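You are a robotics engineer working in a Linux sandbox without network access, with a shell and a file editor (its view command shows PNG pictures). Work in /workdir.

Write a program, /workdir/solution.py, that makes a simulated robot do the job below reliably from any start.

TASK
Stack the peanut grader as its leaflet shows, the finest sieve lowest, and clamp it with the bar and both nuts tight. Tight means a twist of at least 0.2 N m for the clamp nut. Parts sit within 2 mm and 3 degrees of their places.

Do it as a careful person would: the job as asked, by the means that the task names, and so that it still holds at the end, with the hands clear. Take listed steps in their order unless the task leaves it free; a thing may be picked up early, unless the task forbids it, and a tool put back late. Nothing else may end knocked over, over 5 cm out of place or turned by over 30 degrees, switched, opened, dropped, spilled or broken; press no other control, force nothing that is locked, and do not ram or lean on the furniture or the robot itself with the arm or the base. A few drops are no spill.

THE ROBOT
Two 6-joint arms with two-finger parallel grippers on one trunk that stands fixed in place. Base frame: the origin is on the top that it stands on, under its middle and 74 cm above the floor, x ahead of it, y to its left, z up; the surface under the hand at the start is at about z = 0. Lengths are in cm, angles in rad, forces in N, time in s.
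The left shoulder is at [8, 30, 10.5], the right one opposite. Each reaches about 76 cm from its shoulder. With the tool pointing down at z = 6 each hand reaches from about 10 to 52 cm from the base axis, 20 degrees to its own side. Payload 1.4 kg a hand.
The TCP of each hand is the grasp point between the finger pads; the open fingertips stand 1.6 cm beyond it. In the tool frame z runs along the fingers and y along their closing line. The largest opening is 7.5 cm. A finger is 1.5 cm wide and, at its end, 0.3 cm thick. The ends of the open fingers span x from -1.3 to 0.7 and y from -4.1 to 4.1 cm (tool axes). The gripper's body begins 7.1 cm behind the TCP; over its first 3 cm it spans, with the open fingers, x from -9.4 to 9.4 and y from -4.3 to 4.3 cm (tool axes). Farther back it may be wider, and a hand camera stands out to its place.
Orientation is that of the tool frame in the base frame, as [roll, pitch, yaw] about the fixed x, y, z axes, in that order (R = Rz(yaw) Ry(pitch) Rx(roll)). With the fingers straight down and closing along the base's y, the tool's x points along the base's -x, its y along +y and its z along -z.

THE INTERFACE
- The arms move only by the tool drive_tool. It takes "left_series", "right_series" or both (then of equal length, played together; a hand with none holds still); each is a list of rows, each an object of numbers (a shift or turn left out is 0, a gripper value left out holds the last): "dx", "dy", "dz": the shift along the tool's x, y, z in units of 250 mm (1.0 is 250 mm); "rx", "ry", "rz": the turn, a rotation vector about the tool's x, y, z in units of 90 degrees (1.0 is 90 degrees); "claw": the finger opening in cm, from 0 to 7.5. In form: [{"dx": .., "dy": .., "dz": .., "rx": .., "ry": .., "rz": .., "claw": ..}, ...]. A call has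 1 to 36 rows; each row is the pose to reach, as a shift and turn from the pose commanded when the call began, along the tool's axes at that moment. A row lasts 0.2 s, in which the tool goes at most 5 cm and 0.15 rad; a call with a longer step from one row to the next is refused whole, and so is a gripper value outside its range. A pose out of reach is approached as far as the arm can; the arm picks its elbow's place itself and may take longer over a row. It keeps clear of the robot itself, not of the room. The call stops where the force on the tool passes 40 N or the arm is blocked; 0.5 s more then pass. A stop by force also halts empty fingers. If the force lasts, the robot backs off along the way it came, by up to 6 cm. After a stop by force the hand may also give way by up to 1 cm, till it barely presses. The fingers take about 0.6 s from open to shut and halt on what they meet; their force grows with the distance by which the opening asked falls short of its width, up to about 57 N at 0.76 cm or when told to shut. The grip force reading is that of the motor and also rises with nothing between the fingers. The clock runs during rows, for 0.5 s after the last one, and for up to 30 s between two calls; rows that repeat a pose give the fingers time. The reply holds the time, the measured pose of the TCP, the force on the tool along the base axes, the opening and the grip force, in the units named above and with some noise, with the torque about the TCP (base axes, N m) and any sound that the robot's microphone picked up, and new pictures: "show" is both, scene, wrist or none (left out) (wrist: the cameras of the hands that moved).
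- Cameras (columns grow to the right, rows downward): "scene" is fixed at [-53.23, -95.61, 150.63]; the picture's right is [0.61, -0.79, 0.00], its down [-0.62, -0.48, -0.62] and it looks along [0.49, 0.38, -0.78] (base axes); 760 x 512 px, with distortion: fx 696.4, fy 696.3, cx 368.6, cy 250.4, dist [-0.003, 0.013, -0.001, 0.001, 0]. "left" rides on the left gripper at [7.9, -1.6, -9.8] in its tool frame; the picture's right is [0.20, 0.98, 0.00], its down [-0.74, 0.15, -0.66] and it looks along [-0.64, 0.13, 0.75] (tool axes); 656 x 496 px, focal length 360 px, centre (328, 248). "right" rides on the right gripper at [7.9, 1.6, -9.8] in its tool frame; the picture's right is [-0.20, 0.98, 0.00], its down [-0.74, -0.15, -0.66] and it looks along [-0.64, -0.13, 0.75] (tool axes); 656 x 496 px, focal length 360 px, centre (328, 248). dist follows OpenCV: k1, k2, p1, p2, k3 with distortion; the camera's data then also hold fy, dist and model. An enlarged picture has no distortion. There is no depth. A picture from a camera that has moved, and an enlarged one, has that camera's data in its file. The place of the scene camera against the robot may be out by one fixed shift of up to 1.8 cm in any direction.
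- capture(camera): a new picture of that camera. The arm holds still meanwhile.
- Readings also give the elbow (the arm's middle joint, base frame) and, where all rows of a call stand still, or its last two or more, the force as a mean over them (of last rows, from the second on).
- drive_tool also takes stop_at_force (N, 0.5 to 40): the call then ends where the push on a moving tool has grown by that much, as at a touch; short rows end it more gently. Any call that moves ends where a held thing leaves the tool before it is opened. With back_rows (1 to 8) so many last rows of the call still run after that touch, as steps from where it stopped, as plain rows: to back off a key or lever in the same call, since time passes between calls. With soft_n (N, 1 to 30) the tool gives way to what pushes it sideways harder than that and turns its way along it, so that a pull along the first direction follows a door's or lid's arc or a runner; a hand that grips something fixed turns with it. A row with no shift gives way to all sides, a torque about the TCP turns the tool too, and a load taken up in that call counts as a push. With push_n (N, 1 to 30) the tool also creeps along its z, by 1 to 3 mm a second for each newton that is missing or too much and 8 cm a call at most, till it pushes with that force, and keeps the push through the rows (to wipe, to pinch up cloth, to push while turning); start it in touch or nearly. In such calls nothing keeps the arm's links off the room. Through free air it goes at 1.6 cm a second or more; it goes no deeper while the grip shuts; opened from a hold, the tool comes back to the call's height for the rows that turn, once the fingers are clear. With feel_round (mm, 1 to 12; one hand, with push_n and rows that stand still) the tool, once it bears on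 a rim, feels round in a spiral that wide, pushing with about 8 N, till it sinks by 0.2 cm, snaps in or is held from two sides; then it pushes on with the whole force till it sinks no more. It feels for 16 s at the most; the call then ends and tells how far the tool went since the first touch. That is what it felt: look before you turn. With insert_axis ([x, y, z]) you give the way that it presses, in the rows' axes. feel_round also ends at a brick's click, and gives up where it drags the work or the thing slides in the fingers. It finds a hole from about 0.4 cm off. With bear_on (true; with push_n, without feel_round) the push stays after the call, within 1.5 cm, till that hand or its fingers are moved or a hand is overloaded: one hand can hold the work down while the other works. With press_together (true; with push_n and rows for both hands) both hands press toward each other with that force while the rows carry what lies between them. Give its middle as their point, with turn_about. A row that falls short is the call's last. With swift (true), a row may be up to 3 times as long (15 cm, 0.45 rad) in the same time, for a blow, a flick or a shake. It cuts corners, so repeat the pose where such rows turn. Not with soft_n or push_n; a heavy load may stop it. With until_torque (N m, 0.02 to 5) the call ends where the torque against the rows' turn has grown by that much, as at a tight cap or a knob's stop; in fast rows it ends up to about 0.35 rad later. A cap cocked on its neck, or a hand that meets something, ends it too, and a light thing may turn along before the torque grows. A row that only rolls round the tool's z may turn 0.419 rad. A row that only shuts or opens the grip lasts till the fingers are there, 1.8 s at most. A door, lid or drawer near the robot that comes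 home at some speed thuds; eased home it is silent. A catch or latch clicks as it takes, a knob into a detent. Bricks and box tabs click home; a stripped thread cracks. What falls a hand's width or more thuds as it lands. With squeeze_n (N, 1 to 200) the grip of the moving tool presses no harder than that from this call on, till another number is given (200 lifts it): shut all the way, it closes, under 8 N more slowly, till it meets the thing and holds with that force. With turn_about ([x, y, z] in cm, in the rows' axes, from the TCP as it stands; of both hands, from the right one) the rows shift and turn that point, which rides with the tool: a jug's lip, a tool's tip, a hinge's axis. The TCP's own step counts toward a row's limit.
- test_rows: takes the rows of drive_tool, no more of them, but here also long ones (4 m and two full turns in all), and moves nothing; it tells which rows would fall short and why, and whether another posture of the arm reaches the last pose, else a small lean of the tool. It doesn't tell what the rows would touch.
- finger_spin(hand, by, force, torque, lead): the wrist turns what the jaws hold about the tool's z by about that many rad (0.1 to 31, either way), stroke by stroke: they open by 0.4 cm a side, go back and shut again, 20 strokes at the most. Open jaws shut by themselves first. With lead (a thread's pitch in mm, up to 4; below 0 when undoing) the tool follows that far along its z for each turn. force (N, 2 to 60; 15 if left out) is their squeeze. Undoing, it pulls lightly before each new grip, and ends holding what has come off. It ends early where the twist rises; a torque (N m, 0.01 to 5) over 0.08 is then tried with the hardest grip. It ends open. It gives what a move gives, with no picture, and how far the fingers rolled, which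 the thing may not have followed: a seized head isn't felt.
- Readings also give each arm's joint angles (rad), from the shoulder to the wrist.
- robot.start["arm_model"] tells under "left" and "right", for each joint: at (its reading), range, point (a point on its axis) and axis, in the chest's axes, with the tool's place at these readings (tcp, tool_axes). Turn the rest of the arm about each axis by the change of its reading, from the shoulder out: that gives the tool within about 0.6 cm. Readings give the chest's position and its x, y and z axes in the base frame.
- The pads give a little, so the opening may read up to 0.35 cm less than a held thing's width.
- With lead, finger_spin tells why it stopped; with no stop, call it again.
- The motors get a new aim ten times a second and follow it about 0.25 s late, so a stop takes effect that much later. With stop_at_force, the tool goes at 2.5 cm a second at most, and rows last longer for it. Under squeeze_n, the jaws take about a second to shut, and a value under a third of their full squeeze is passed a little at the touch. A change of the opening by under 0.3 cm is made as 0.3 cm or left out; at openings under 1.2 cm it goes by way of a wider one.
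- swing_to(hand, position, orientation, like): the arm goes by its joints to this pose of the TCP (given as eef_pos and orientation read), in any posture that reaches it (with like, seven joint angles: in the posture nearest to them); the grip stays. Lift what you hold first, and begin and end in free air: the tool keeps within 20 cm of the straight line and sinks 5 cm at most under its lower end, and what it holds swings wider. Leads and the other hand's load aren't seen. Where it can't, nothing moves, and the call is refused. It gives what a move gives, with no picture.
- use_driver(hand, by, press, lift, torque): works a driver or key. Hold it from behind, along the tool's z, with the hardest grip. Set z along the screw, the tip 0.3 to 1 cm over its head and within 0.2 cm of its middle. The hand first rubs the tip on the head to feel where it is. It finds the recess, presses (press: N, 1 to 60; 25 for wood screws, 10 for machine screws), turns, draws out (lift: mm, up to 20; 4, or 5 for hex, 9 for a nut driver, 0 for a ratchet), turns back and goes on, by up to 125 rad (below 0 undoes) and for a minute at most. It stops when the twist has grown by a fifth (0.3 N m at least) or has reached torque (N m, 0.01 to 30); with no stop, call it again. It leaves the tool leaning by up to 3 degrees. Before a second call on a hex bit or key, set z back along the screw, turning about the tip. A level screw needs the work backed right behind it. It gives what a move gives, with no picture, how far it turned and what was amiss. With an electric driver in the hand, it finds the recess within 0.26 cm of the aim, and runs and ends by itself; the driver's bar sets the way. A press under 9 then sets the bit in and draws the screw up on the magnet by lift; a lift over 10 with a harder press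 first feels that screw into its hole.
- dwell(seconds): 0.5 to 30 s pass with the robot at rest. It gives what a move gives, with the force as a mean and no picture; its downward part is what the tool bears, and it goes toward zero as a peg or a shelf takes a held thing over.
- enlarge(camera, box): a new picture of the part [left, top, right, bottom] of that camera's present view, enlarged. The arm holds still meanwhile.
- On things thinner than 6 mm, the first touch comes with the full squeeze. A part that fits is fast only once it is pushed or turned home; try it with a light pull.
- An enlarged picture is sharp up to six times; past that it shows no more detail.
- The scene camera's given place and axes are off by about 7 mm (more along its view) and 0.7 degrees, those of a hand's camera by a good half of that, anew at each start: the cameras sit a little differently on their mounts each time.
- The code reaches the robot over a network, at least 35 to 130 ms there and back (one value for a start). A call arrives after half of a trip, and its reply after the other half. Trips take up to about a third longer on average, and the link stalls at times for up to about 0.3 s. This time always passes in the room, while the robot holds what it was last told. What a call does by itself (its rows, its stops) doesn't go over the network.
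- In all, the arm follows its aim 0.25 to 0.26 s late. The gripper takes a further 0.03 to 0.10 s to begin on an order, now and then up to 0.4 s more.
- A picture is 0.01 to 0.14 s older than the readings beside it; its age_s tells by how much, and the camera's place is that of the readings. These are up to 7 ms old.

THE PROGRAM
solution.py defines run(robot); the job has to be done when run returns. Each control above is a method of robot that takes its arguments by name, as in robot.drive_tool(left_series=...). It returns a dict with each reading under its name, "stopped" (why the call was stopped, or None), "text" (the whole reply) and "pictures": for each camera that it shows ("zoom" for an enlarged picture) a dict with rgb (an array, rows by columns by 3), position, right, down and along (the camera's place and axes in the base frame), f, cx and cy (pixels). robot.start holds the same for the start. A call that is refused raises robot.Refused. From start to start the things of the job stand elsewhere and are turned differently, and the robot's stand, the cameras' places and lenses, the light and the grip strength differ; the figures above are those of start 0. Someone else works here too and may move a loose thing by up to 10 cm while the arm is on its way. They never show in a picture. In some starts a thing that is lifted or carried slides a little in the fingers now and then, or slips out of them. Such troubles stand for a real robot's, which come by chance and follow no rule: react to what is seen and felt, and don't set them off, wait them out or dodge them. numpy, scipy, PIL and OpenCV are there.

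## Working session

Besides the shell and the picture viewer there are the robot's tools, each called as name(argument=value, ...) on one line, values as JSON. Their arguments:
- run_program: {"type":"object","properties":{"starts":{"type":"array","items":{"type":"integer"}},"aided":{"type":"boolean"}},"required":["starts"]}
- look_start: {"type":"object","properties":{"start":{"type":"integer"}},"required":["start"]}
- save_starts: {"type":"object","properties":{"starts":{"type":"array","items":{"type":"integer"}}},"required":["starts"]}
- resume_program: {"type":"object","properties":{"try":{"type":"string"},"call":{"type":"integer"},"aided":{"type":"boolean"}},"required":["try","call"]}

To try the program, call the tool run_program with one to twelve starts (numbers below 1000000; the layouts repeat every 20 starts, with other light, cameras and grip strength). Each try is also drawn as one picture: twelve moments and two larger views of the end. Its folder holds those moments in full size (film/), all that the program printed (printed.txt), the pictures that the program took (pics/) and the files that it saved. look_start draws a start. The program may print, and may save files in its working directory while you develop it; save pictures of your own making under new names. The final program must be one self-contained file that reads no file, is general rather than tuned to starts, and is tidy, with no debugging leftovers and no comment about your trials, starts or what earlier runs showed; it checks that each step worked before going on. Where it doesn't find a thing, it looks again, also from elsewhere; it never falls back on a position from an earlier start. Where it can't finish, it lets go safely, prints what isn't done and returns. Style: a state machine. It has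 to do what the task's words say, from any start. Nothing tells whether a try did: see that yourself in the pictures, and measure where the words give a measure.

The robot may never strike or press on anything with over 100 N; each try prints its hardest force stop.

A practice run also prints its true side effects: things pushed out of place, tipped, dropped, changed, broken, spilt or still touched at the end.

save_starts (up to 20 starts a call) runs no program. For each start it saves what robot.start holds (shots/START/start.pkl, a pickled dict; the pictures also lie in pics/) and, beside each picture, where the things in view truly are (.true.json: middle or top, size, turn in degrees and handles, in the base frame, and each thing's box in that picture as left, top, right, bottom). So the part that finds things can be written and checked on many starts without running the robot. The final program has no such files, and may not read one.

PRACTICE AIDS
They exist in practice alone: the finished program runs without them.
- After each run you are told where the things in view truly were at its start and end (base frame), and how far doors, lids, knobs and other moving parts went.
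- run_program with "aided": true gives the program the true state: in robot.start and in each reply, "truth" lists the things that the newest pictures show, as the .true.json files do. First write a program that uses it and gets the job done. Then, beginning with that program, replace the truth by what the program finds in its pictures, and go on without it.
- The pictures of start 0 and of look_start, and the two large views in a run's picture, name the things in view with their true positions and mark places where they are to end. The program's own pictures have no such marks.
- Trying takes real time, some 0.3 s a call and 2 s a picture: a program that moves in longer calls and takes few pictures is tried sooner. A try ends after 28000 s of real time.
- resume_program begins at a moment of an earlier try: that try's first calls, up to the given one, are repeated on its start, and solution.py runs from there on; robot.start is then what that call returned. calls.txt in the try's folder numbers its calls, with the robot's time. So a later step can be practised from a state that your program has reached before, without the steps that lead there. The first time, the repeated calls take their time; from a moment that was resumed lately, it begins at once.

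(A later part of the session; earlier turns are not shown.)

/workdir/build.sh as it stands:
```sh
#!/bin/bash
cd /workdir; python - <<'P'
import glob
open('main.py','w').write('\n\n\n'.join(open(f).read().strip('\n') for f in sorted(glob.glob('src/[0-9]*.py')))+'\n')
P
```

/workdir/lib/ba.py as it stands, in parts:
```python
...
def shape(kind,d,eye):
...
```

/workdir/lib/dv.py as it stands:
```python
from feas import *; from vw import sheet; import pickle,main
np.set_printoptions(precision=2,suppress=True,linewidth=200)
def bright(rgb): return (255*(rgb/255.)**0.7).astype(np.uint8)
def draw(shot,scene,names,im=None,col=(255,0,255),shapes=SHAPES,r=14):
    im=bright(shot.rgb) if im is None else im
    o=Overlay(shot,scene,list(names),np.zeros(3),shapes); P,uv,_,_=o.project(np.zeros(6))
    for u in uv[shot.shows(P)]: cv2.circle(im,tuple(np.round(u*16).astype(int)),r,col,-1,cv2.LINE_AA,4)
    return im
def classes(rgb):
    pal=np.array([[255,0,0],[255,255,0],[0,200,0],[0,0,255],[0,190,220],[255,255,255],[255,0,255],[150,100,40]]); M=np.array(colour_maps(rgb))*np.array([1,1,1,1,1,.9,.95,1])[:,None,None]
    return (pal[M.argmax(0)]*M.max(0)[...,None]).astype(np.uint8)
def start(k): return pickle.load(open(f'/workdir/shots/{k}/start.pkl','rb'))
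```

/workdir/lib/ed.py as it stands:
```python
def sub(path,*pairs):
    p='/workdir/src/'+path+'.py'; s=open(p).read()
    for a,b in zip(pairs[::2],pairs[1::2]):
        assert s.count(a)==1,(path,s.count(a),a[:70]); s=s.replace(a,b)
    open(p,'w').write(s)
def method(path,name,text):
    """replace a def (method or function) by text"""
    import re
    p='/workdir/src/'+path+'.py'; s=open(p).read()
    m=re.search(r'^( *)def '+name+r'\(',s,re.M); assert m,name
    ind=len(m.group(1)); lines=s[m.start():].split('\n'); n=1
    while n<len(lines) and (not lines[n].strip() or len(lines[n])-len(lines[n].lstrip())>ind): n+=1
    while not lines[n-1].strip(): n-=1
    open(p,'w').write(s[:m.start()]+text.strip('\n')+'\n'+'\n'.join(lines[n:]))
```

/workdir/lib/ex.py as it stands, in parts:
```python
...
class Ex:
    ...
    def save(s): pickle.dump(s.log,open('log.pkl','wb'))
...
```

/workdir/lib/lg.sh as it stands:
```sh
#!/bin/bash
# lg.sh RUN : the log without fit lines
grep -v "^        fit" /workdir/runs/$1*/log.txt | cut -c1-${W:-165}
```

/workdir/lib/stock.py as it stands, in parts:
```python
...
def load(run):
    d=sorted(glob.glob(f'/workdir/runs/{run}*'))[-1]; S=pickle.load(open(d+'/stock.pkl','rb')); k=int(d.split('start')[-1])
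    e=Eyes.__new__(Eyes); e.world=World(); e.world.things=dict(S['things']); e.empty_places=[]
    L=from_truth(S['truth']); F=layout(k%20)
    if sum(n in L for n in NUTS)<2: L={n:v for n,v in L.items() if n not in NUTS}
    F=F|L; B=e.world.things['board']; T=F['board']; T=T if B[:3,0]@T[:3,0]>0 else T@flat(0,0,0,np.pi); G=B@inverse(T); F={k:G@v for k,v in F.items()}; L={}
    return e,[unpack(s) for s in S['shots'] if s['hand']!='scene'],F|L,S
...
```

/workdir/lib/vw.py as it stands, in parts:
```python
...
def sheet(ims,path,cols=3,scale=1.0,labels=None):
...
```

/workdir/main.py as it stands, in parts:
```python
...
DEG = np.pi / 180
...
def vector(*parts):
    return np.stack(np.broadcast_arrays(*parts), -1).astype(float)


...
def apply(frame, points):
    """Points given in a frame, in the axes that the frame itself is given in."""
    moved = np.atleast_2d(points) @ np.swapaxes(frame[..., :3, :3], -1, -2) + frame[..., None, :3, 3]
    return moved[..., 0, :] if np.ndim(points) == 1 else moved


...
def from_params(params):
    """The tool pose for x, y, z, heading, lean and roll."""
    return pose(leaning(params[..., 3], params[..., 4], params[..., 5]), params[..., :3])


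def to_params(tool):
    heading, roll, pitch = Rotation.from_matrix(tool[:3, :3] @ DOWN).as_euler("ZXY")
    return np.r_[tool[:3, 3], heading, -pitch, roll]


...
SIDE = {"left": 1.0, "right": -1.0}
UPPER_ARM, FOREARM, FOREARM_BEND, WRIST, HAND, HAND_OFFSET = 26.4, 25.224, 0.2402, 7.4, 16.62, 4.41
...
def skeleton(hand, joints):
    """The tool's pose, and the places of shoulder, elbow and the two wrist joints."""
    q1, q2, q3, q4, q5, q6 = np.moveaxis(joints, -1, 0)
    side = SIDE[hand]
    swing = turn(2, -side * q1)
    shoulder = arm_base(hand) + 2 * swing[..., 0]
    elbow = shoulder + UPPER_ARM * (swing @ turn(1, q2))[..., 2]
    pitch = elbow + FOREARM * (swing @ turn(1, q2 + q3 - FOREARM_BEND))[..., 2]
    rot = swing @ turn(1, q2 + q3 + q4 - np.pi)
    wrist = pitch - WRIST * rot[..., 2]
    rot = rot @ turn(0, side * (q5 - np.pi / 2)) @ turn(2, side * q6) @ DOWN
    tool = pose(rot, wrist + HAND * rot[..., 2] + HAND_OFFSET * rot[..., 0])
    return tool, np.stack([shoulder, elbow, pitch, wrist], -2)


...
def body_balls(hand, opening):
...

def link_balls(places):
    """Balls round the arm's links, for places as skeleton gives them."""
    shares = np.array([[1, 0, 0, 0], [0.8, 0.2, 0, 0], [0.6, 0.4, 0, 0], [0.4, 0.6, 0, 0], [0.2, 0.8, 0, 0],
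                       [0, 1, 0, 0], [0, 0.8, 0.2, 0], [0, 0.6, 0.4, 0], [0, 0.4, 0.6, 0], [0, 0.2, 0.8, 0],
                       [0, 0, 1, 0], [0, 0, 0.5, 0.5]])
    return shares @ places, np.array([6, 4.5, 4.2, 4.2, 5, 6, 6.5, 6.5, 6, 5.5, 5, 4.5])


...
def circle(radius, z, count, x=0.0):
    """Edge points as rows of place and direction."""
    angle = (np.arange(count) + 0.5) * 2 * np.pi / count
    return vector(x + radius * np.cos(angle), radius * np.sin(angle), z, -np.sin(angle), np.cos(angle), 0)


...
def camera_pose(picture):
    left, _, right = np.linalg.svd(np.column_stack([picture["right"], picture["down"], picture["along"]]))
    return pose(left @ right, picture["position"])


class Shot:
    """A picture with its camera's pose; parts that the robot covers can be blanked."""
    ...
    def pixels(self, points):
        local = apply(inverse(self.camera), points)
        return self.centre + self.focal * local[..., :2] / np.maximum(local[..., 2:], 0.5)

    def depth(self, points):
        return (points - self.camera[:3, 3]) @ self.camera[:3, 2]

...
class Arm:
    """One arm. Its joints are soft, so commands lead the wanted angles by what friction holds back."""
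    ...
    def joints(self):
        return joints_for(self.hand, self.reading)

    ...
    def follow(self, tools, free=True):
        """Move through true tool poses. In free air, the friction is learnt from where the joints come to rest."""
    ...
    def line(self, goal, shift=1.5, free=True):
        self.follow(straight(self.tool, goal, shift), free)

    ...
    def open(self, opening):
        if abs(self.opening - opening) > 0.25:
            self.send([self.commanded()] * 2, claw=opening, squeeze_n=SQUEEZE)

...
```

```bash
cd /workdir; head -14 runs/034_start5/printed.txt | cut -c1-200; for s in 2 7 3; do echo "== $s"; W=175 lib/lg.sh 033_start$s | sed -n '/final True goal .*19.2 /,$p' | sed -n '/^carry bar/,$p' | grep -v settle | head -22 | sed 's/load \[[^]]*\]//'; done
```

```text
start bar [ 0.08 -0.11 20.6 ] yaw 0 [0, 1] stand [42.2  2.8] -81 F [-4.0, 0.8, -3.7] t 0
 up bar [-0.16 -0.38 20.5 ] yaw 0 [0, 2] stand [42.2  2.8] -81 F [-7.6, 0.8, -6.9] t 698.8
  set bar [-0.13 -0.18 20.7 ] yaw 0 [0, 2] stand [42.2  2.8] -81 F [0.0, -1.2, -5.0] t 704.9
  set bar [-0.11 -0.08 20.9 ] yaw 0 [0, 1] stand [42.2  2.8] -81 F [-3.5, 0.3, -2.9] t 710.8
['the left tool went since the first touch: [0.04, 0.03, -0.05]'] None
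felt 0 -0.15 bar [ 0.11  0.08 18.  ] yaw 0 [0, 2] stand [42.2  2.8] -81 F [-3.8, 2.8, 11.1] t 730.5
 up bar [-0.04  0.   20.3 ] yaw 0 [0, 4] stand [42.2  2.8] -81 F [-7.2, -0.5, -5.9] t 733.9
  set bar [ 0.03  0.08 20.71] yaw 0 [0, 8] stand [42.2  2.8] -81 F [-3.9, -0.9, -5.5] t 738.7
  set bar [ 0.03  0.08 20.61] yaw 1 [0, 8] stand [42.2  2.8] -81 F [4.3, -0.5, 0.3] t 744.6
['the left tool went since the first touch: [0.06, 0.03, -1.12]', 'stopped in row 3 (left hand): it sank and bears again, or is held from two sides; the commanded pose is now the measured one'] stoppe
felt 0.25 0 bar [ 0.11  0.08 18.  ] yaw 0 [0, 2] stand [42.2  2.8] -81 F [0.1, 0.4, 0.6] t 750.8
 up bar [-0.02 -0.1  20.3 ] yaw 0 [0, 2] stand [42.2  2.8] -81 F [-7.3, 0.6, -5.9] t 754.2
  set bar [-0.02  0.1  20.4 ] yaw 0 [0, 3] stand [42.2  2.8] -81 F [1.6, -2.2, -3.1] t 760.1
  set bar [ 0.02  0.3  20.7 ] yaw 0 [0, 3] stand [42.2  2.8] -81 F [4.4, -1.8, 3.6] t 766.0
== 2
carry bar [300] t=587 cpu=59 real=602
    sight [302] [-3.21 -0.05 -3.43] [-1.51 -0.11 -1.44]  F [-4.6, 4.0, -4.5] TRUE [-0.4   3.3  21.45] tilt 0
align bar [302] t=592 cpu=59 real=607
    sight [303] [-3.19 -0.03 -3.43] [-1.52 -0.09 -1.38]  F [-6.0, 3.6, -5.3] TRUE [-0.4   3.3  21.45] tilt 0
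    sight [310] [-2.42 -0.05 -2.97] [-0.06  0.06  0.29]  F [-8.0, 5.8, -5.7] TRUE [-0.4   2.5  20.95] tilt 0
    sight [316] [-2.42 -0.14 -2.13] [-2.14 -0.86 -0.  ]  F [-1.3, 1.3, -4.6] TRUE [-0.5   2.5  20.05] tilt 0
    sight [323] [-2.48 -0.14 -2.7 ] [-0.22 -0.14  0.09]  F [-0.6, 0.4, -0.9] TRUE [-0.5   2.6  20.65] tilt 0
thread bar [323] t=618 cpu=61 real=632
    sight [331] [-0.46 -0.13 -0.75] [-0.43  1.58 -2.84]  F [-3.8, 2.9, -3.4] TRUE [-0.5   0.   20.65] tilt 0
  TROUBLE the bar is not in the hand
recover bar [339] t=639 cpu=62 real=657
    relax [343] twist -0.12 F [-0.1, 1.5, 6.0] grip 59.8
find bar [346] t=653 cpu=63 real=671
reach bar [353] t=671 cpu=65 real=682
    plan bar right lean 40 side -1.0 pick 13 place [ 2.52 40.  ] final False goal [28.41  6.38  1.2 ] slant 0
grasp bar [356] t=685 cpu=66 real=691
    shut [362] 2.34
carry bar [364] t=696 cpu=66 real=701
      [365 drive_tool] stopped in row 5 (right hand): the held thing left the tool; the commanded pose is now the measured one stopped in row 5 (right hand): the held thing le
  TROUBLE the right hand was stopped (stopped in row 5 (right hand): the held thing left the tool; the commanded pose is now the measured one)
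recover bar [365] t=698 cpu=66 real=703
choose bar [368] t=702 cpu=66 real=705
== 7
carry bar [385] t=755 cpu=68 real=781
    sight [387] [-2.53  1.89 -0.45] [14.49 -0.93 -4.23]  F [-9.6, -1.2, -7.4] TRUE [ 0.4   2.41 25.05] tilt 6
align bar [387] t=761 cpu=69 real=788
  TROUBLE the stand is out of sight
recover bar [388] t=762 cpu=71 real=792
carry bar [390] t=766 cpu=71 real=796
    sight [392] [-2.79  0.   -8.47] [-17.55   0.56   0.71]  F [7.9, 0.5, 3.9] TRUE [ 0.86  2.6  27.89] tilt 20
align bar [392] t=769 cpu=72 real=800
  TROUBLE the stand is out of sight
recover bar [393] t=770 cpu=74 real=804
carry bar [395] t=775 cpu=74 real=810
    sight [397] [-2.62  1.64 -0.19] [14.24 -0.76  0.54]  F [-9.0, -3.2, -9.7] TRUE [ 0.85  2.72 23.55] tilt 0
align bar [397] t=778 cpu=75 real=814
    sight [398] [-2.54  1.57 -0.17] [14.29 -1.17 -0.09]  F [-9.8, -3.2, -8.6] TRUE [ 0.85  2.72 23.55] tilt 0
    sight [405] [-1.59  1.25  0.5 ] [10.1  -7.82  1.2 ]  F [7.1, 1.1, 2.2] TRUE [ 0.92  2.51 25.97] tilt 16
  TROUBLE the stand is out of sight
recover bar [412] t=797 cpu=77 real=836
    relax [415] twist -0.17 F [-1.0, -0.5, 5.8] grip 51.1
find bar [418] t=811 cpu=78 real=854
reach bar [427] t=848 cpu=80 real=877
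    plan bar left lean 40 side -1.0 pick -64 place [-33.71  40.  ] final False goal [21.97 -0.69  1.2 ] slant 0
grasp bar [431] t=865 cpu=81 real=887
== 3
carry bar [885] t=1415 cpu=121 real=1797
    sight [887] [ 0.09 -0.11 -2.13] [ 0.88 -0.54  0.48]  F [-5.2, -3.1, -6.3] TRUE [-0.35  0.08 20.05] tilt 0
align bar [887] t=1422 cpu=121 real=1803
    sight [888] [-0.02 -0.16 -2.1 ] [ 1.08 -0.85  0.14]  F [-4.6, -2.3, -6.1] TRUE [-0.35  0.08 20.05] tilt 0
    sight [895] [ 0.1   0.18 -0.37] [-0.23 -0.14  0.53]  F [-1.5, -1.6, -5.0] TRUE [-0.07 -0.21 18.25] tilt 0
    sight [898] [-0.07  0.1  -0.5 ] [ 0.03 -0.03  0.29]  F [-4.5, -2.3, -4.0] TRUE [ 0.    0.   18.35] tilt 0
lower bar [898] t=1434 cpu=122 real=1817
    sight [900] [-0.02  0.14 -0.08] [0.03 0.53 0.14]  F [5.0, 2.2, 5.2] TRUE [-0.07 -0.07 17.95] tilt 0
    relax [900] twist -0.04 F [5.0, 2.2, 5.2] grip 59.1
release bar [901] t=1438 cpu=122 real=1826
reach bar [904] t=1441 cpu=123 real=1829
    plan bar right lean 40 side -1.0 pick -6 place [23.68 40.  ] final False goal [ 41.3  -15.33  19.15] slant 0
grasp bar [907] t=1453 cpu=123 real=1835
    shut [911] 2.31
carry bar [913] t=1460 cpu=123 real=1843
    sight [915] [ 0.49  0.28 -1.76] [ 0.73 -1.23 -0.01]  F [2.7, 4.0, 2.3] TRUE [-0.29 -0.56 19.75] tilt 0
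align bar [915] t=1463 cpu=124 real=1846
    sight [916] [ 0.49  0.28 -1.77] [ 0.74 -1.49 -0.02]  F [4.0, 4.2, 2.5] TRUE [-0.29 -0.56 19.75] tilt 0
    sight [922] [-0.1   0.06 -0.52] [-0.82  0.01  0.16]  F [1.3, 0.8, 0.3] TRUE [ 0.    0.   18.45] tilt 0
lower bar [922] t=1472 cpu=125 real=1855
    sight [924] [-0.5  -0.14 -0.1 ] [-0.36  2.27 -0.68]  F [4.6, 0.6, 5.1] TRUE [ 0.07  0.21 17.95] tilt 0
align bar [925] t=1476 cpu=125 real=1865
```

```bash
cd /workdir; W=175 lib/lg.sh 033_start3 | sed -n '/^reach pan/,/^choose/p' | grep -v settle | head -34 | sed 's/load \[[^]]*\]//'; echo; W=175 lib/lg.sh 033_start1 | sed -n '/^reach first nut/,$p' | grep -v "settle" | sed 's/load \[[^]]*\]//' | cut -c1-140 | head -120 | grep -v "^align\|^grasp\|^carry"
```

```text
reach pan [59] t=144 cpu=31 real=153
    plan pan right lean 45 side 1.0 pick 25 place [100.  45.] final True goal [ 40.29 -15.5    2.6 ] slant 0
grasp pan [62] t=171 cpu=32 real=161
    shut [66] 0.37
carry pan [68] t=180 cpu=33 real=171
    sight [70] [ 9.06  7.64 -2.28] [ 1.19 -1.04 -0.19]  F [-4.6, 3.6, -2.2] TRUE [  0.04 -11.61   3.75] tilt 0
align pan [71] t=190 cpu=33 real=182
    sight [72] [-0.05  0.54 -1.33] [ 0.4  -0.19  0.9 ]  F [-6.0, -2.8, -2.2] TRUE [ 0.52 -0.47  2.85] tilt 0
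      [73 drive_tool] None the right forearm leant on something, up to 7 N
      [74 drive_tool] None the right forearm leant on something, up to 11 N
      [75 drive_tool] None the right forearm leant on something, up to 9 N
      [76 drive_tool] None the right forearm leant on something, up to 10 N
      [77 drive_tool] None the right forearm leant on something, up to 13 N
      [78 drive_tool] None the right forearm leant on something, up to 11 N
      [79 drive_tool] None the right forearm leant on something, up to 11 N
    sight [79] [-0.9   0.25 -1.28] [-0.34  1.1   0.91]  F [-1.8, -5.8, 0.6] TRUE [0.91 0.12 2.85] tilt 0
      [80 drive_tool] None the right forearm leant on something, up to 11 N
      [81 drive_tool] None the right forearm leant on something, up to 11 N
      [82 drive_tool] None the right forearm leant on something, up to 11 N
      [83 drive_tool] None the right forearm leant on something, up to 13 N
      [84 drive_tool] None the right forearm leant on something, up to 13 N
      [85 drive_tool] None the right forearm leant on something, up to 15 N
      [86 drive_tool] None the right forearm leant on something, up to 13 N
    sight [86] [-0.62  0.4  -1.26] [-0.14  1.49  0.38]  F [3.3, -6.3, 1.3] TRUE [ 0.78 -0.03  2.75] tilt 0
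      [87 drive_tool] None the right forearm leant on something, up to 14 N
      [88 drive_tool] None the right forearm leant on something, up to 10 N
      [89 drive_tool] None the right forearm leant on something, up to 12 N
      [90 drive_tool] None the right forearm leant on something, up to 14 N
      [91 drive_tool] None the right forearm leant on something, up to 15 N
      [92 drive_tool] None the right forearm leant on something, up to 17 N
      [93 drive_tool] None the right forearm leant on something, up to 15 N
    sight [93] [-0.42  0.4  -1.22] [0.22 0.32 0.98]  F [-3.8, -8.1, 0.4] TRUE [ 0.65 -0.18  2.75] tilt 0
      [94 drive_tool] None the right forearm leant on something, up to 15 N
      [95 drive_tool] None the right forearm leant on something, up to 11 N

reach first nut [319] t=610 cpu=57 real=607
    plan first nut right lean 35 side 0.0 pick 65 place [65. 35.] final True goal [28.96 -6.67 20.4 ] slant 0
    shut [329] 2.59
    stroke right lean 35 90..0 merit 7.7
    sight [333] [ 0.07 -0.14 -2.65] [ 1.58  0.36 -0.03]  F [0.6, 2.3, 2.7] TRUE [ 7.1   0.02 21.85] tilt 0
    sight [334] [ 0.08 -0.11 -2.64] [ 1.65  0.23 -0.06]  F [0.6, 3.2, 2.3] TRUE [ 7.1   0.02 21.85] tilt 0
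    sight [341] [-0.03 -0.01 -1.55] [-0.03 -0.15 -0.15]  F [4.8, 2.2, 3.8] TRUE [ 7.    0.22 20.75] tilt 0
start_nut first nut [341] t=649 cpu=60 real=640
    sight [344] [ 0.13  0.16 -1.13] [-1.38  0.01 12.16]  F [4.9, 1.1, 5.5] TRUE [ 7.2   0.23 20.25] tilt 0
    sight [346] [-0.03  0.1  -1.62] [-1.   -0.21 12.08]  F [-3.8, -2.6, -5.0] TRUE [ 7.    0.12 20.75] tilt 0
    sight [350] [ 0.13 -0.29 -1.58] [ 0.05  0.3  -0.07]  F [-4.5, -1.5, -6.1] TRUE [ 7.2  -0.07 20.75] tilt 0
    sight [356] [ 0.    0.09 -1.46] [ 0.18 -0.38 -0.06]  F [0.9, 1.0, -1.8] TRUE [ 7.    0.32 20.65] tilt 0
start_nut first nut [356] t=670 cpu=61 real=670
    sight [359] [ 0.11  0.19 -1.12] [-1.29  0.11 12.27]  F [5.1, 0.4, 7.1] TRUE [ 7.2   0.23 20.25] tilt 0
    sight [361] [ 0.04  0.21 -1.86] [-1.07  0.27 12.04]  F [-4.2, -3.8, -6.8] TRUE [ 7.1   0.32 21.05] tilt 0
    sight [365] [ 0.09 -0.24 -1.52] [0.32 0.14 0.36]  F [-5.1, -1.6, -5.4] TRUE [ 7.1  -0.08 20.75] tilt 0
    sight [371] [ 0.03  0.05 -1.55] [ 0.1  -0.25 -0.03]  F [-0.7, -0.4, -1.3] TRUE [ 7.1   0.22 20.75] tilt 0
start_nut first nut [371] t=690 cpu=63 real=699
    sight [374] [ 0.13  0.07 -1.1 ] [-0.67 -0.04 11.83]  F [5.1, 1.1, 7.0] TRUE [ 7.2   0.23 20.25] tilt 0
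    sight [376] [ 0.16  0.19 -1.99] [-0.85 -0.04 12.06]  F [-4.4, -3.0, -6.6] TRUE [ 7.2   0.23 21.15] tilt 0
    sight [379] [ 0.11 -0.22 -1.57] [ 0.3   0.32 -0.25]  F [-4.7, -2.4, -6.7] TRUE [ 7.1  -0.08 20.75] tilt 0
    sight [382] [ 0.04  0.04 -1.46] [ 0.01 -0.52  0.05]  F [1.6, 2.9, 2.0] TRUE [ 7.1   0.22 20.65] tilt 0
start_nut first nut [382] t=705 cpu=65 real=724
    sight [385] [ 0.17  0.17 -1.14] [-1.26 -0.42 11.65]  F [4.5, 0.4, 5.9] TRUE [ 7.2   0.13 20.25] tilt 0
    sight [387] [-0.01  0.17 -1.97] [-1.36  0.03 12.14]  F [-3.6, -2.0, -5.9] TRUE [ 7.    0.22 21.05] tilt 0
    sight [389] [ 0.1  -0.38 -1.52] [-0.45 -0.08 -0.15]  F [-5.4, -1.6, -6.7] TRUE [ 7.1  -0.08 20.75] tilt 0
    sight [395] [-0.04  0.13 -1.57] [ 0.88  0.09 -0.05]  F [-0.2, 0.0, -0.4] TRUE [ 7.    0.32 20.75] tilt 0
    sight [401] [ 0.08 -0.07 -1.47] [ 0.12 -0.05 -0.25]  F [-1.9, 0.4, -3.4] TRUE [ 7.1   0.12 20.65] tilt 0
start_nut first nut [401] t=730 cpu=67 real=757
    sight [404] [-0.03  0.02 -0.81] [-0.39 -0.72 11.39]  F [5.3, 2.1, 5.0] TRUE [ 7.    0.02 19.95] tilt 0
    relax [405] twist 0.15 F [-1.4, -5.3, -4.8] grip 26.0
release first nut [406] t=741 cpu=67 real=789
inspect first nut [408] t=744 cpu=67 real=791
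    placed [410] first nut [-6.91  0.05 19.92] tilt 1.8 TRUE [ 7.    0.02 19.85] tilt 0
choose first nut [410] t=747 cpu=68 real=794
take_nut first nut [410] t=747 cpu=68 real=794
    stroke right lean 40 95..-5 merit 7.8
    placed [413] first nut [-6.99  0.12 19.88] tilt 0.9 TRUE [ 7.    0.02 19.85] tilt 0
    placed [415] first nut [-6.97  0.09 19.91] tilt 0.3 TRUE [ 7.    0.02 19.85] tilt 0
    placed [417] first nut [-6.92 -0.09 20.01] tilt 1.0 TRUE [ 7.    0.02 19.85] tilt 0
    idle [0.08] drift [0.07 0.13 0.02]
turn_nut first nut [418] t=774 cpu=69 real=810
    shut [419] 2.59
    relax [420] twist 0.14 F [-0.5, -5.4, -0.2] grip 26.0
turn_nut first nut [423] t=787 cpu=69 real=832
    shut [424] 2.65
    relax [425] twist 0.11 F [-1.2, -6.4, -0.5] grip 25.9
turn_nut first nut [428] t=800 cpu=69 real=855
    placed [429] first nut [-6.98  0.05 19.86] tilt 0.3 TRUE [ 7.    0.02 19.85] tilt 0
choose first nut [430] t=802 cpu=70 real=857
reach second nut [432] t=809 cpu=70 real=862
    plan second nut right lean 35 side 0.0 pick 40 place [15. 35.] final False goal [36.12 -6.72 20.4 ] slant 0
    shut [440] 2.65
    sight [444] [ 0.12 -0.01 -2.35] [ 0.64 -0.68  0.66]  F [-2.8, -4.5, -5.9] TRUE [ 0.1   0.   21.45] tilt 0
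    sight [445] [ 0.12 -0.02 -2.36] [ 0.65 -0.73  0.67]  F [-3.7, -5.2, -6.2] TRUE [ 0.1   0.   21.45] tilt 0
    sight [451] [ 0.12 -0.12 -0.49] [ 0.01 -0.19 -0.36]  F [2.0, 2.1, 1.6] TRUE [ 7.    0.02 19.85] tilt 0
    sight [457] [ 0.09 -0.03 -0.37] [ 0.04 -0.15 -0.35]  F [-1.0, 0.4, -1.8] TRUE [ 7.    0.02 19.85] tilt 0
lower second nut [457] t=848 cpu=73 real=901
    sight [459] [ 0.11  0.02 -0.11] [-0.19 -0.09 -0.32]  F [3.9, 3.4, 6.4] TRUE [ 7.    0.02 19.85] tilt 0
    relax [459] twist 0.08 F [3.9, 3.4, 6.4] grip 26.9
release second nut [460] t=852 cpu=73 real=910
reach second nut [463] t=855 cpu=73 real=913
    plan second nut right lean 50 side 0.0 pick 10 place [85. 50.] final True goal [43.02 -7.01 20.4 ] slant 0
    shut [471] 2.59
    stroke right lean 50 85..30 merit 6.0
    sight [475] [ 0.11 -0.   -2.94] [-3.15  0.25  0.5 ]  F [-7.7, 0.7, -7.2] TRUE [-6.87  0.28 22.05] tilt 3
    sight [476] [ 0.12 -0.07 -2.89] [-0.15 -0.87  0.54]  F [-8.7, 0.1, -7.5] TRUE [-6.87  0.28 22.15] tilt 3
    sight [482] [-0.03  0.03 -1.62] [0.03 0.29 0.05]  F [-4.6, -0.9, -5.2] TRUE [-6.97  0.38 20.85] tilt 3
start_nut second nut [482] t=892 cpu=75 real=948
    sight [485] [-0.04 -0.03 -1.07] [-1.19  0.71 12.12]  F [7.4, -0.3, 5.5] TRUE [-6.86  0.38 20.25] tilt 4
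    sight [487] [ 0.16  0.02 -1.47] [-0.14 -0.08 12.03]  F [-7.7, -2.0, -6.0] TRUE [-6.67  0.48 20.65] tilt 3
    sight [491] [ 0.14 -0.03 -1.6 ] [-3.27  0.39  0.23]  F [-3.4, 1.5, -1.8] TRUE [-6.77  0.28 20.75] tilt 3
    sight [494] [-0.14  0.17 -1.52] [-0.29  0.24  0.1 ]  F [-6.9, -1.5, -5.9] TRUE [-7.11  0.48 20.65] tilt 0
    sight [500] [ 0.04 -0.19 -1.28] [ 3.3  -2.23 -0.02]  F [0.1, 0.5, -3.9] TRUE [-6.9   0.18 20.45] tilt 0
    sight [506] [ 0.08 -1.16 -1.35] [0.89 1.02 0.05]  F [-2.7, 0.6, -3.3] TRUE [-6.77  0.38 20.75] tilt 3
    sight [511] [ 0.06 -0.09 -1.6 ] [-0.25 -0.72 -0.02]  F [0.0, 1.3, 1.4] TRUE [-6.88  1.58 20.95] tilt 4
start_nut second nut [511] t=930 cpu=78 real=1002
    sight [514] [-0.11  0.09 -0.26] [ 0.45 -0.12 12.29]  F [7.3, 0.1, 3.0] TRUE [ 7.    0.02 19.85] tilt 0
    relax [515] twist 0.14 F [6.4, 2.5, 4.3] grip 26.5
release second nut [516] t=939 cpu=78 real=1014
      [517 drive_tool] None heard: thud
inspect second nut [518] t=942 cpu=78 real=1017
    placed [520] second nut None TRUE [ 7.    0.02 19.85] tilt 0
    placed [523] second nut None TRUE [ 7.    0.02 19.85] tilt 0
find second nut [523] t=958 cpu=79 real=1026
reach second nut [553] t=1051 cpu=88 real=1087
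  TROUBLE no grip reaches the second nut
recover second nut [554] t=1058 cpu=88 real=1091
find second nut [554] t=1058 cpu=88 real=1091
reach second nut [561] t=1086 cpu=93 real=1111
    plan second nut right lean 50 side 0.0 pick -15 place [85. 50.] final True goal [42.91 -6.99 20.4 ] slant 0
reach second nut [565] t=1104 cpu=94 real=1120
  TROUBLE no grip reaches the second nut
recover second nut [566] t=1108 cpu=94 real=1123
find second nut [566] t=1108 cpu=94 real=1123
reach second nut [572] t=1123 cpu=99 real=1137
  TROUBLE no grip reaches the tumbled second nut
recover second nut [573] t=1132 cpu=100 real=1141
find second nut [573] t=1132 cpu=100 real=1141
reach second nut [580] t=1154 cpu=104 real=1158
  TROUBLE no grip reaches the tumbled second nut
recover second nut [581] t=1162 cpu=105 real=1162
find second nut [581] t=1162 cpu=105 real=1162
reach second nut [587] t=1181 cpu=106 real=1174
    plan second nut right lean 35 side 0.0 pick -50 place [60. 35.] final True goal [42.91 -6.99 20.4 ] slant 0
reach second nut [590] t=1191 cpu=107 real=1180
```

```bash
cd /workdir; grep -c "leant" runs/03[23]_*/log.txt; grep -h "leant" runs/03[23]_*/log.txt | sed 's/.*None//; s/, up to.*//' | sort | uniq -c; ls runs/033_start3/film | tr '\n' ' '; python - <<'EOF'
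import sys; sys.path.insert(0,'/workdir/lib')
from dv import *
M=pickle.load(open('/workdir/runs/033_start3/moves.pkl','rb'))
for n,h,q0,c,q1,aim in M:
    if n in(70,71,73,76,79,93): T,P=skeleton(h,q1); print(n,h,q1,'cmd-q',c[-1]-q1,'tcp',T[:3,3],'cam',apply(T,np.array([7.9,1.6,-9.8])),'\n   ',P.ravel())
EOF
```

```text
runs/032_start12/log.txt:0
runs/032_start13/log.txt:0
runs/032_start17/log.txt:0
runs/032_start18/log.txt:8
runs/032_start4/log.txt:0
runs/032_start6/log.txt:0
runs/032_start9/log.txt:0
runs/033_start0/log.txt:0
runs/033_start1/log.txt:0
runs/033_start2/log.txt:3
runs/033_start3/log.txt:67
runs/033_start5/log.txt:12
runs/033_start7/log.txt:0
     12  the left forearm leant on something
     78  the right forearm leant on something
00_0s.png 01_73s.png 02_124s.png 03_212s.png 04_328s.png 05_499s.png 06_766s.png 07_948s.png 08_1171s.png 09_1447s.png 10_1786s.png 11_2037s.png 70 right [-0.06 -0.07  2.16  1.3   0.85 -1.88] cmd-q [-0.01  0.01 -0.02  0.    0.01 -0.01] tcp [ 26.59 -23.47   7.63] cam [ 27.17 -36.02   9.41] 
    [  8.   -30.13  10.5    6.03 -30.    36.83  30.25 -31.55  29.93  28.46 -31.44  22.75]
71 right [ 0.19  0.2   1.9   1.04  0.8  -1.52] cmd-q [ 0.02  0.01 -0.02 -0.03 -0.02  0.01] tcp [ 35.24 -15.95   6.83] cam [ 35.61 -28.53   8.45] 
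    [  7.96 -29.63  10.5   13.05 -28.66  36.39  36.82 -24.15  29.26  36.88 -24.14  21.86]
73 right [ 0.19  0.2   1.9   1.02  0.8  -1.53] cmd-q [ 0.02  0.02  0.02 -0.02 -0.02 -0.01] tcp [ 35.52 -15.88   6.69] cam [ 35.93 -28.46   8.26] 
    [  7.96 -29.63  10.5   13.09 -28.66  36.38  36.82 -24.16  29.11  36.96 -24.13  21.71]
76 right [ 0.19  0.2   1.91  1.01  0.8  -1.53] cmd-q [ 0.04  0.03  0.01  0.02 -0.03 -0.01] tcp [ 35.51 -15.7    6.59] cam [ 35.92 -28.29   8.1 ] 
    [  7.96 -29.62  10.5   13.08 -28.63  36.38  36.76 -24.06  28.96  36.94 -24.03  21.57]
79 right [ 0.19  0.21  1.9   1.01  0.8  -1.53] cmd-q [ 0.05  0.02  0.02  0.04 -0.01 -0.02] tcp [ 35.7  -15.64   6.63] cam [ 36.11 -28.23   8.14] 
    [  7.96 -29.62  10.5   13.25 -28.6   36.35  36.94 -24.    29.    37.13 -23.97  21.61]
93 right [ 0.2   0.2   1.91  1.02  0.8  -1.52] cmd-q [ 0.08  0.04  0.01  0.07 -0.01 -0.02] tcp [ 35.31 -15.63   6.61] cam [ 35.75 -28.21   8.17] 
    [  7.96 -29.61  10.5   13.1  -28.6   36.37  36.77 -23.91  29.01  36.89 -23.89  21.61]
```

```bash
cd /workdir; cat lib/dv.py; python - <<'EOF'
import sys; sys.path.insert(0,'/workdir/lib')
from dv import *
from PIL import Image
ims=[]
for f,box in(('runs/033_start3/film/03_212s.png',None),('runs/033_start3/film/04_328s.png',None)):
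    im=Image.open(f).convert('RGB'); print(im.size); w,h=im.size; ims.append(im.crop((int(.25*w),int(.2*h),int(.7*w),int(.8*h))).resize((800,700),Image.LANCZOS))
o=Image.new('RGB',(1600,700)); [o.paste(i,(800*k,0)) for k,i in enumerate(ims)]; o.save('view/a.png')
EOF
```

```text
from feas import *; from vw import sheet; import pickle,main
np.set_printoptions(precision=2,suppress=True,linewidth=200)
def bright(rgb): return (255*(rgb/255.)**0.7).astype(np.uint8)
def draw(shot,scene,names,im=None,col=(255,0,255),shapes=SHAPES,r=14):
    im=bright(shot.rgb) if im is None else im
    o=Overlay(shot,scene,list(names),np.zeros(3),shapes); P,uv,_,_=o.project(np.zeros(6))
    for u in uv[shot.shows(P)]: cv2.circle(im,tuple(np.round(u*16).astype(int)),r,col,-1,cv2.LINE_AA,4)
    return im
def classes(rgb):
    pal=np.array([[255,0,0],[255,255,0],[0,200,0],[0,0,255],[0,190,220],[255,255,255],[255,0,255],[150,100,40]]); M=np.array(colour_maps(rgb))*np.array([1,1,1,1,1,.9,.95,1])[:,None,None]
    return (pal[M.argmax(0)]*M.max(0)[...,None]).astype(np.uint8)
def start(k): return pickle.load(open(f'/workdir/shots/{k}/start.pkl','rb'))
(640, 400)
(640, 400)
```

View /workdir/view/a.png

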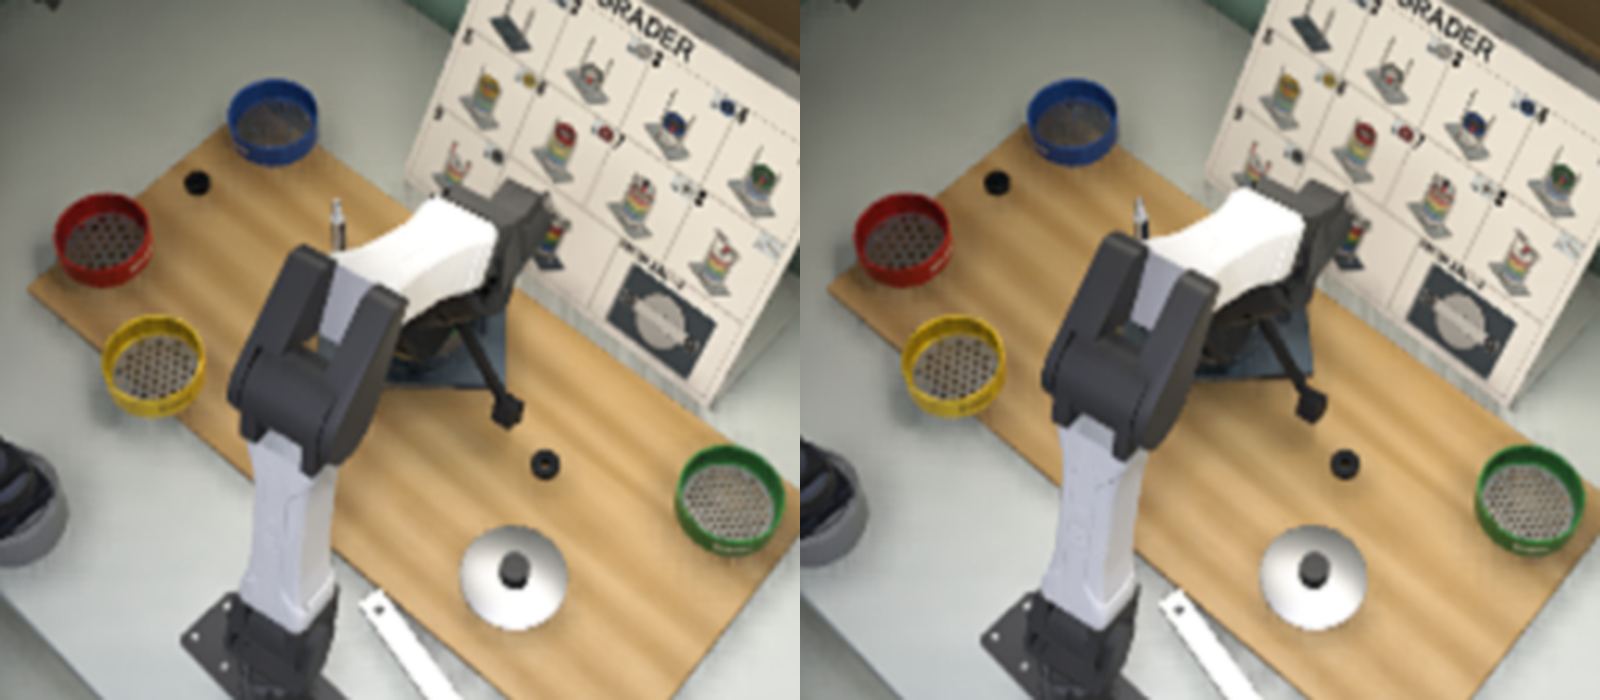

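```bash
cd /workdir; cat > solution.py <<'EOF'
import sys; sys.path.insert(0,'/workdir/lib')
from dev import *
def run(robot):
    out=[]; arms={h:Arm(robot,h) for h in SIDE}; L,R=arms['left'],arms['right']
    for a in (L,R):
        x,y,z,heading,lean,roll=to_params(a.tool); H=np.linspace(z,28,12); a.open(2.0)
        a.follow(from_params(vector(x,y,H,heading,np.maximum(lean,(H-13)*2.5*DEG),roll)))
    def grab():
        whole=robot.start['pictures']['scene']; c=camera_pose(whole); sh=Shot(whole,c,1); p=sh.pixels(skeleton('right',R.joints)[1][3])
        z=robot.enlarge(camera='scene',box=[p[0]-90,p[1]-61,p[0]+90,p[1]+61])['pictures']['zoom']
        w=robot.capture(camera='left')['pictures']['left']
        out.append((R.joints,R.opening,z,w))
    L.line(from_params(np.array([33,14,30,-80*DEG,50*DEG,0])),2)
    R.line(from_params(np.array([40,-24,28,0,38*DEG,0])),2); grab()
    R.line(from_params(np.array([38,-20,28,60*DEG,50*DEG,0])),2); grab()
    R.line(from_params(np.array([34,-36,28,-60*DEG,50*DEG,0])),2); grab()
    pickle.dump(out,open('arm.pkl','wb'))
EOF
```

```text
(no output)
```

run_program(starts=[3], aided=true)

```text
start 3: the program ran to its end; ended at 26 s after 16 calls; force stops 0; side effects: none; picture: runs/035_start3/film.png
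truly, at the start (base frame, cm): grader stand middle [40.1, -14.3, 11.4], turned -48.0 degrees; catch pan middle [20.4, -15.1, 2.9], turned -30.0 degrees; blue sieve middle [48.6, 15.0, 2.9], turned -99.0 degrees; green sieve middle [46.6, -49.0, 2.9], turned -52.0 degrees; yellow sieve middle [19.1, 1.1, 2.9], turned 163.0 degrees; red sieve middle [25.5, 16.5, 2.9], turned -166.0 degrees; grader lid middle [27.5, -38.9, 2.6], turned 94.0 degrees; clamp bar middle [15.6, -38.7, 0.6], turned -101.0 degrees; clamp nut middle [37.7, 15.6, 1.9], turned -121.0 degrees; clamp nut middle [38.0, -33.7, 1.9], turned 49.0 degrees; peanut grader board middle [35.1, -18.0, 0.6], turned -88.0 degrees; peanut grader leaflet middle [64.2, -20.0, 13.3], turned -90.0 degrees
truly, at the end (base frame, cm): grader stand middle [40.1, -14.3, 11.4], turned -48.0 degrees; catch pan middle [20.4, -15.1, 2.9], turned -30.0 degrees; blue sieve middle [48.6, 15.0, 2.9], turned -99.0 degrees; green sieve middle [46.6, -49.0, 2.9], turned -52.0 degrees; yellow sieve middle [19.1, 1.1, 2.9], turned 163.0 degrees; red sieve middle [25.5, 16.5, 2.9], turned -166.0 degrees; grader lid middle [27.5, -38.9, 2.6], turned 94.0 degrees; clamp bar middle [15.6, -38.7, 0.6], turned -101.0 degrees; clamp nut middle [37.7, 15.6, 1.9], turned -121.0 degrees; clamp nut middle [38.0, -33.7, 1.9], turned 49.0 degrees; peanut grader board middle [35.1, -18.0, 0.6], turned -88.0 degrees; peanut grader leaflet middle [64.2, -20.0, 13.3], turned -90.0 degrees; roast peanut dish middle [45.2, -50.9, 64.9], turned -90.0 degrees; new year tray board middle [56.0, -35.3, 62.6], turned -90.0 degrees; lid finial middle [44.0, -18.3, 64.7], turned -90.0 degrees; new year tray middle [58.0, -33.5, 64.3], turned -90.0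 degrees
```

```bash
cd /workdir; cat > lib/armv.py <<'EOF'
import sys; sys.path.insert(0,'/workdir/lib')
from dv import *
out=pickle.load(open('/workdir/runs/035_start3/arm.pkl','rb')); ims=[]
for k in (2,3):
  for o in out:
    q,op,p=o[0],o[1],o[k]; sh=Shot(p,camera_pose(p),1); im=bright(p['rgb']).copy(); T,P=skeleton('right',q); c,r=link_balls(P); B=body_balls('right',op)
    for col,C,R in(((255,0,255),c,r),((0,255,255),apply(T,B[:,:3])[B[:,3]>1.5],B[B[:,3]>1.5,3])):
        for u,d,s in zip(sh.pixels(C),sh.depth(C),R):
            if d>s+2: cv2.circle(im,u.astype(int).tolist(),int(sh.focal*s/np.sqrt(d*d-s*s)),col,1)
    for u in sh.pixels(P): cv2.circle(im,u.astype(int).tolist(),3,(255,255,0),-1)
    ims.append(cv2.resize(im,(656,int(656*im.shape[0]/im.shape[1]))))
sheet(ims,'/workdir/view/a.png',3,0.8)
EOF
python lib/armv.py
```

```text
(no output)
```

View /workdir/view/a.png

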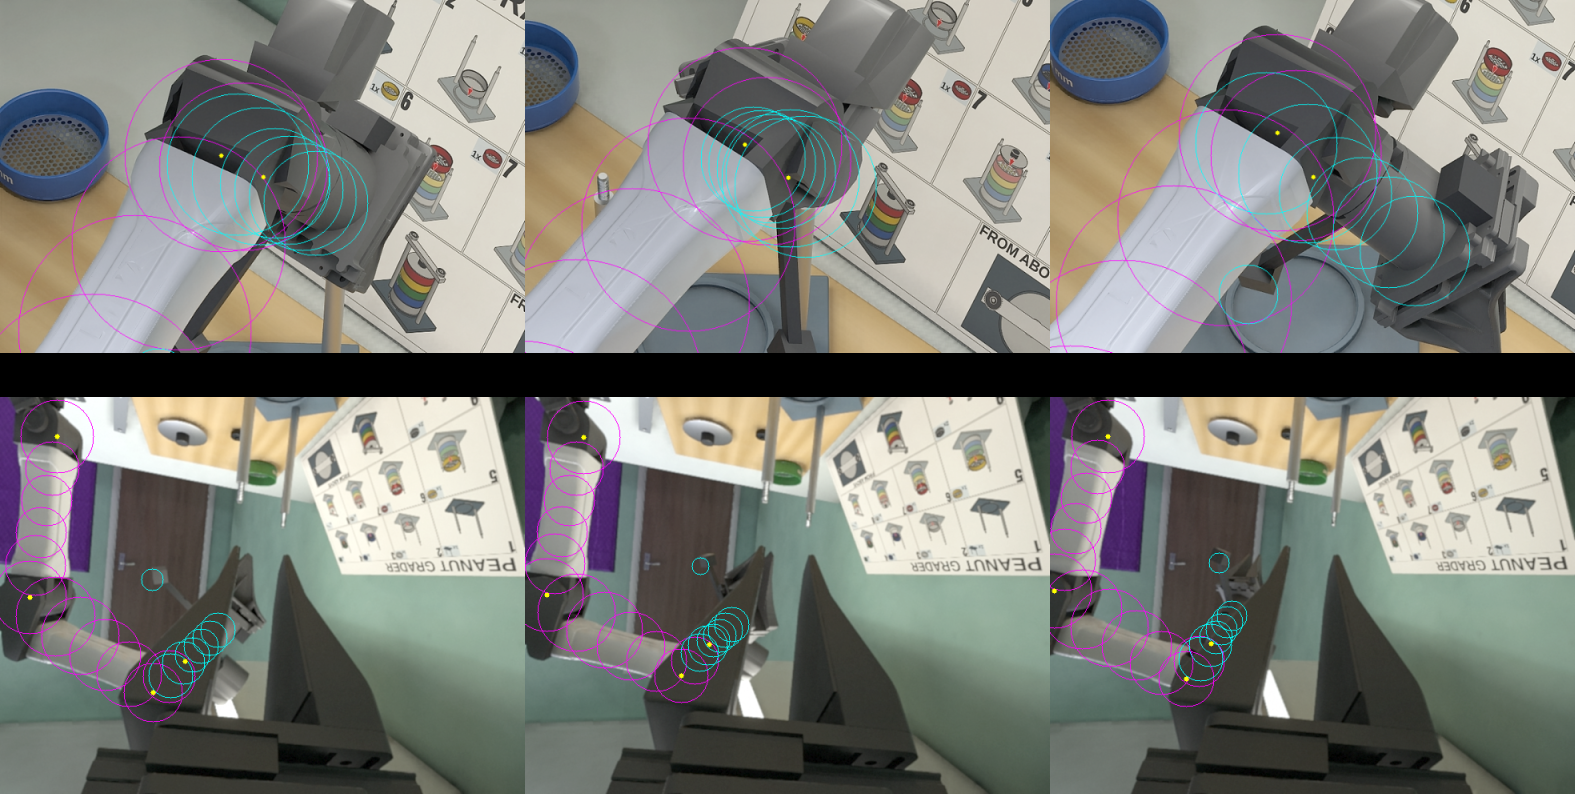

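```bash
cd /workdir; PYTHONPATH=lib python - <<'EOF'
from ed import *
sub('10_geometry',
'''    """The tool's pose, and the places of shoulder, elbow and the two wrist joints."""''',
'''    """The tool's pose, and the places of shoulder, elbow, the two wrist joints and the motor that juts out beside them."""''',
'''    wrist = pitch - WRIST * rot[..., 2]
''','''    wrist = pitch - WRIST * rot[..., 2]
    motor = wrist + 7.0 * rot[..., 0]
''',
'''[shoulder, elbow, pitch, wrist], -2)''','''[shoulder, elbow, pitch, wrist, motor], -2)''')
method('10_geometry','link_balls','''
def link_balls(places):
    """Balls round the arm's links, for places as skeleton gives them."""
    spans = ((0, 1, (6, 4.5, 4.2, 4.2, 5)), (1, 2, (6, 6.5, 6.5, 6, 5.5)), (2, 3, (5, 4.5)), (4, 2, (3.9, 3.3, 3.5)))
    shares = np.vstack([np.linspace(np.eye(5)[first], np.eye(5)[last], len(sizes), endpoint=False) for first, last, sizes in spans])
    return shares @ places, np.concatenate([sizes for _, _, sizes in spans])
''')
EOF
./build.sh; sed -i 's/p\[0\]-90/p[0]-90/' lib/armv.py; python lib/armv.py
```

```text
(no output)
```

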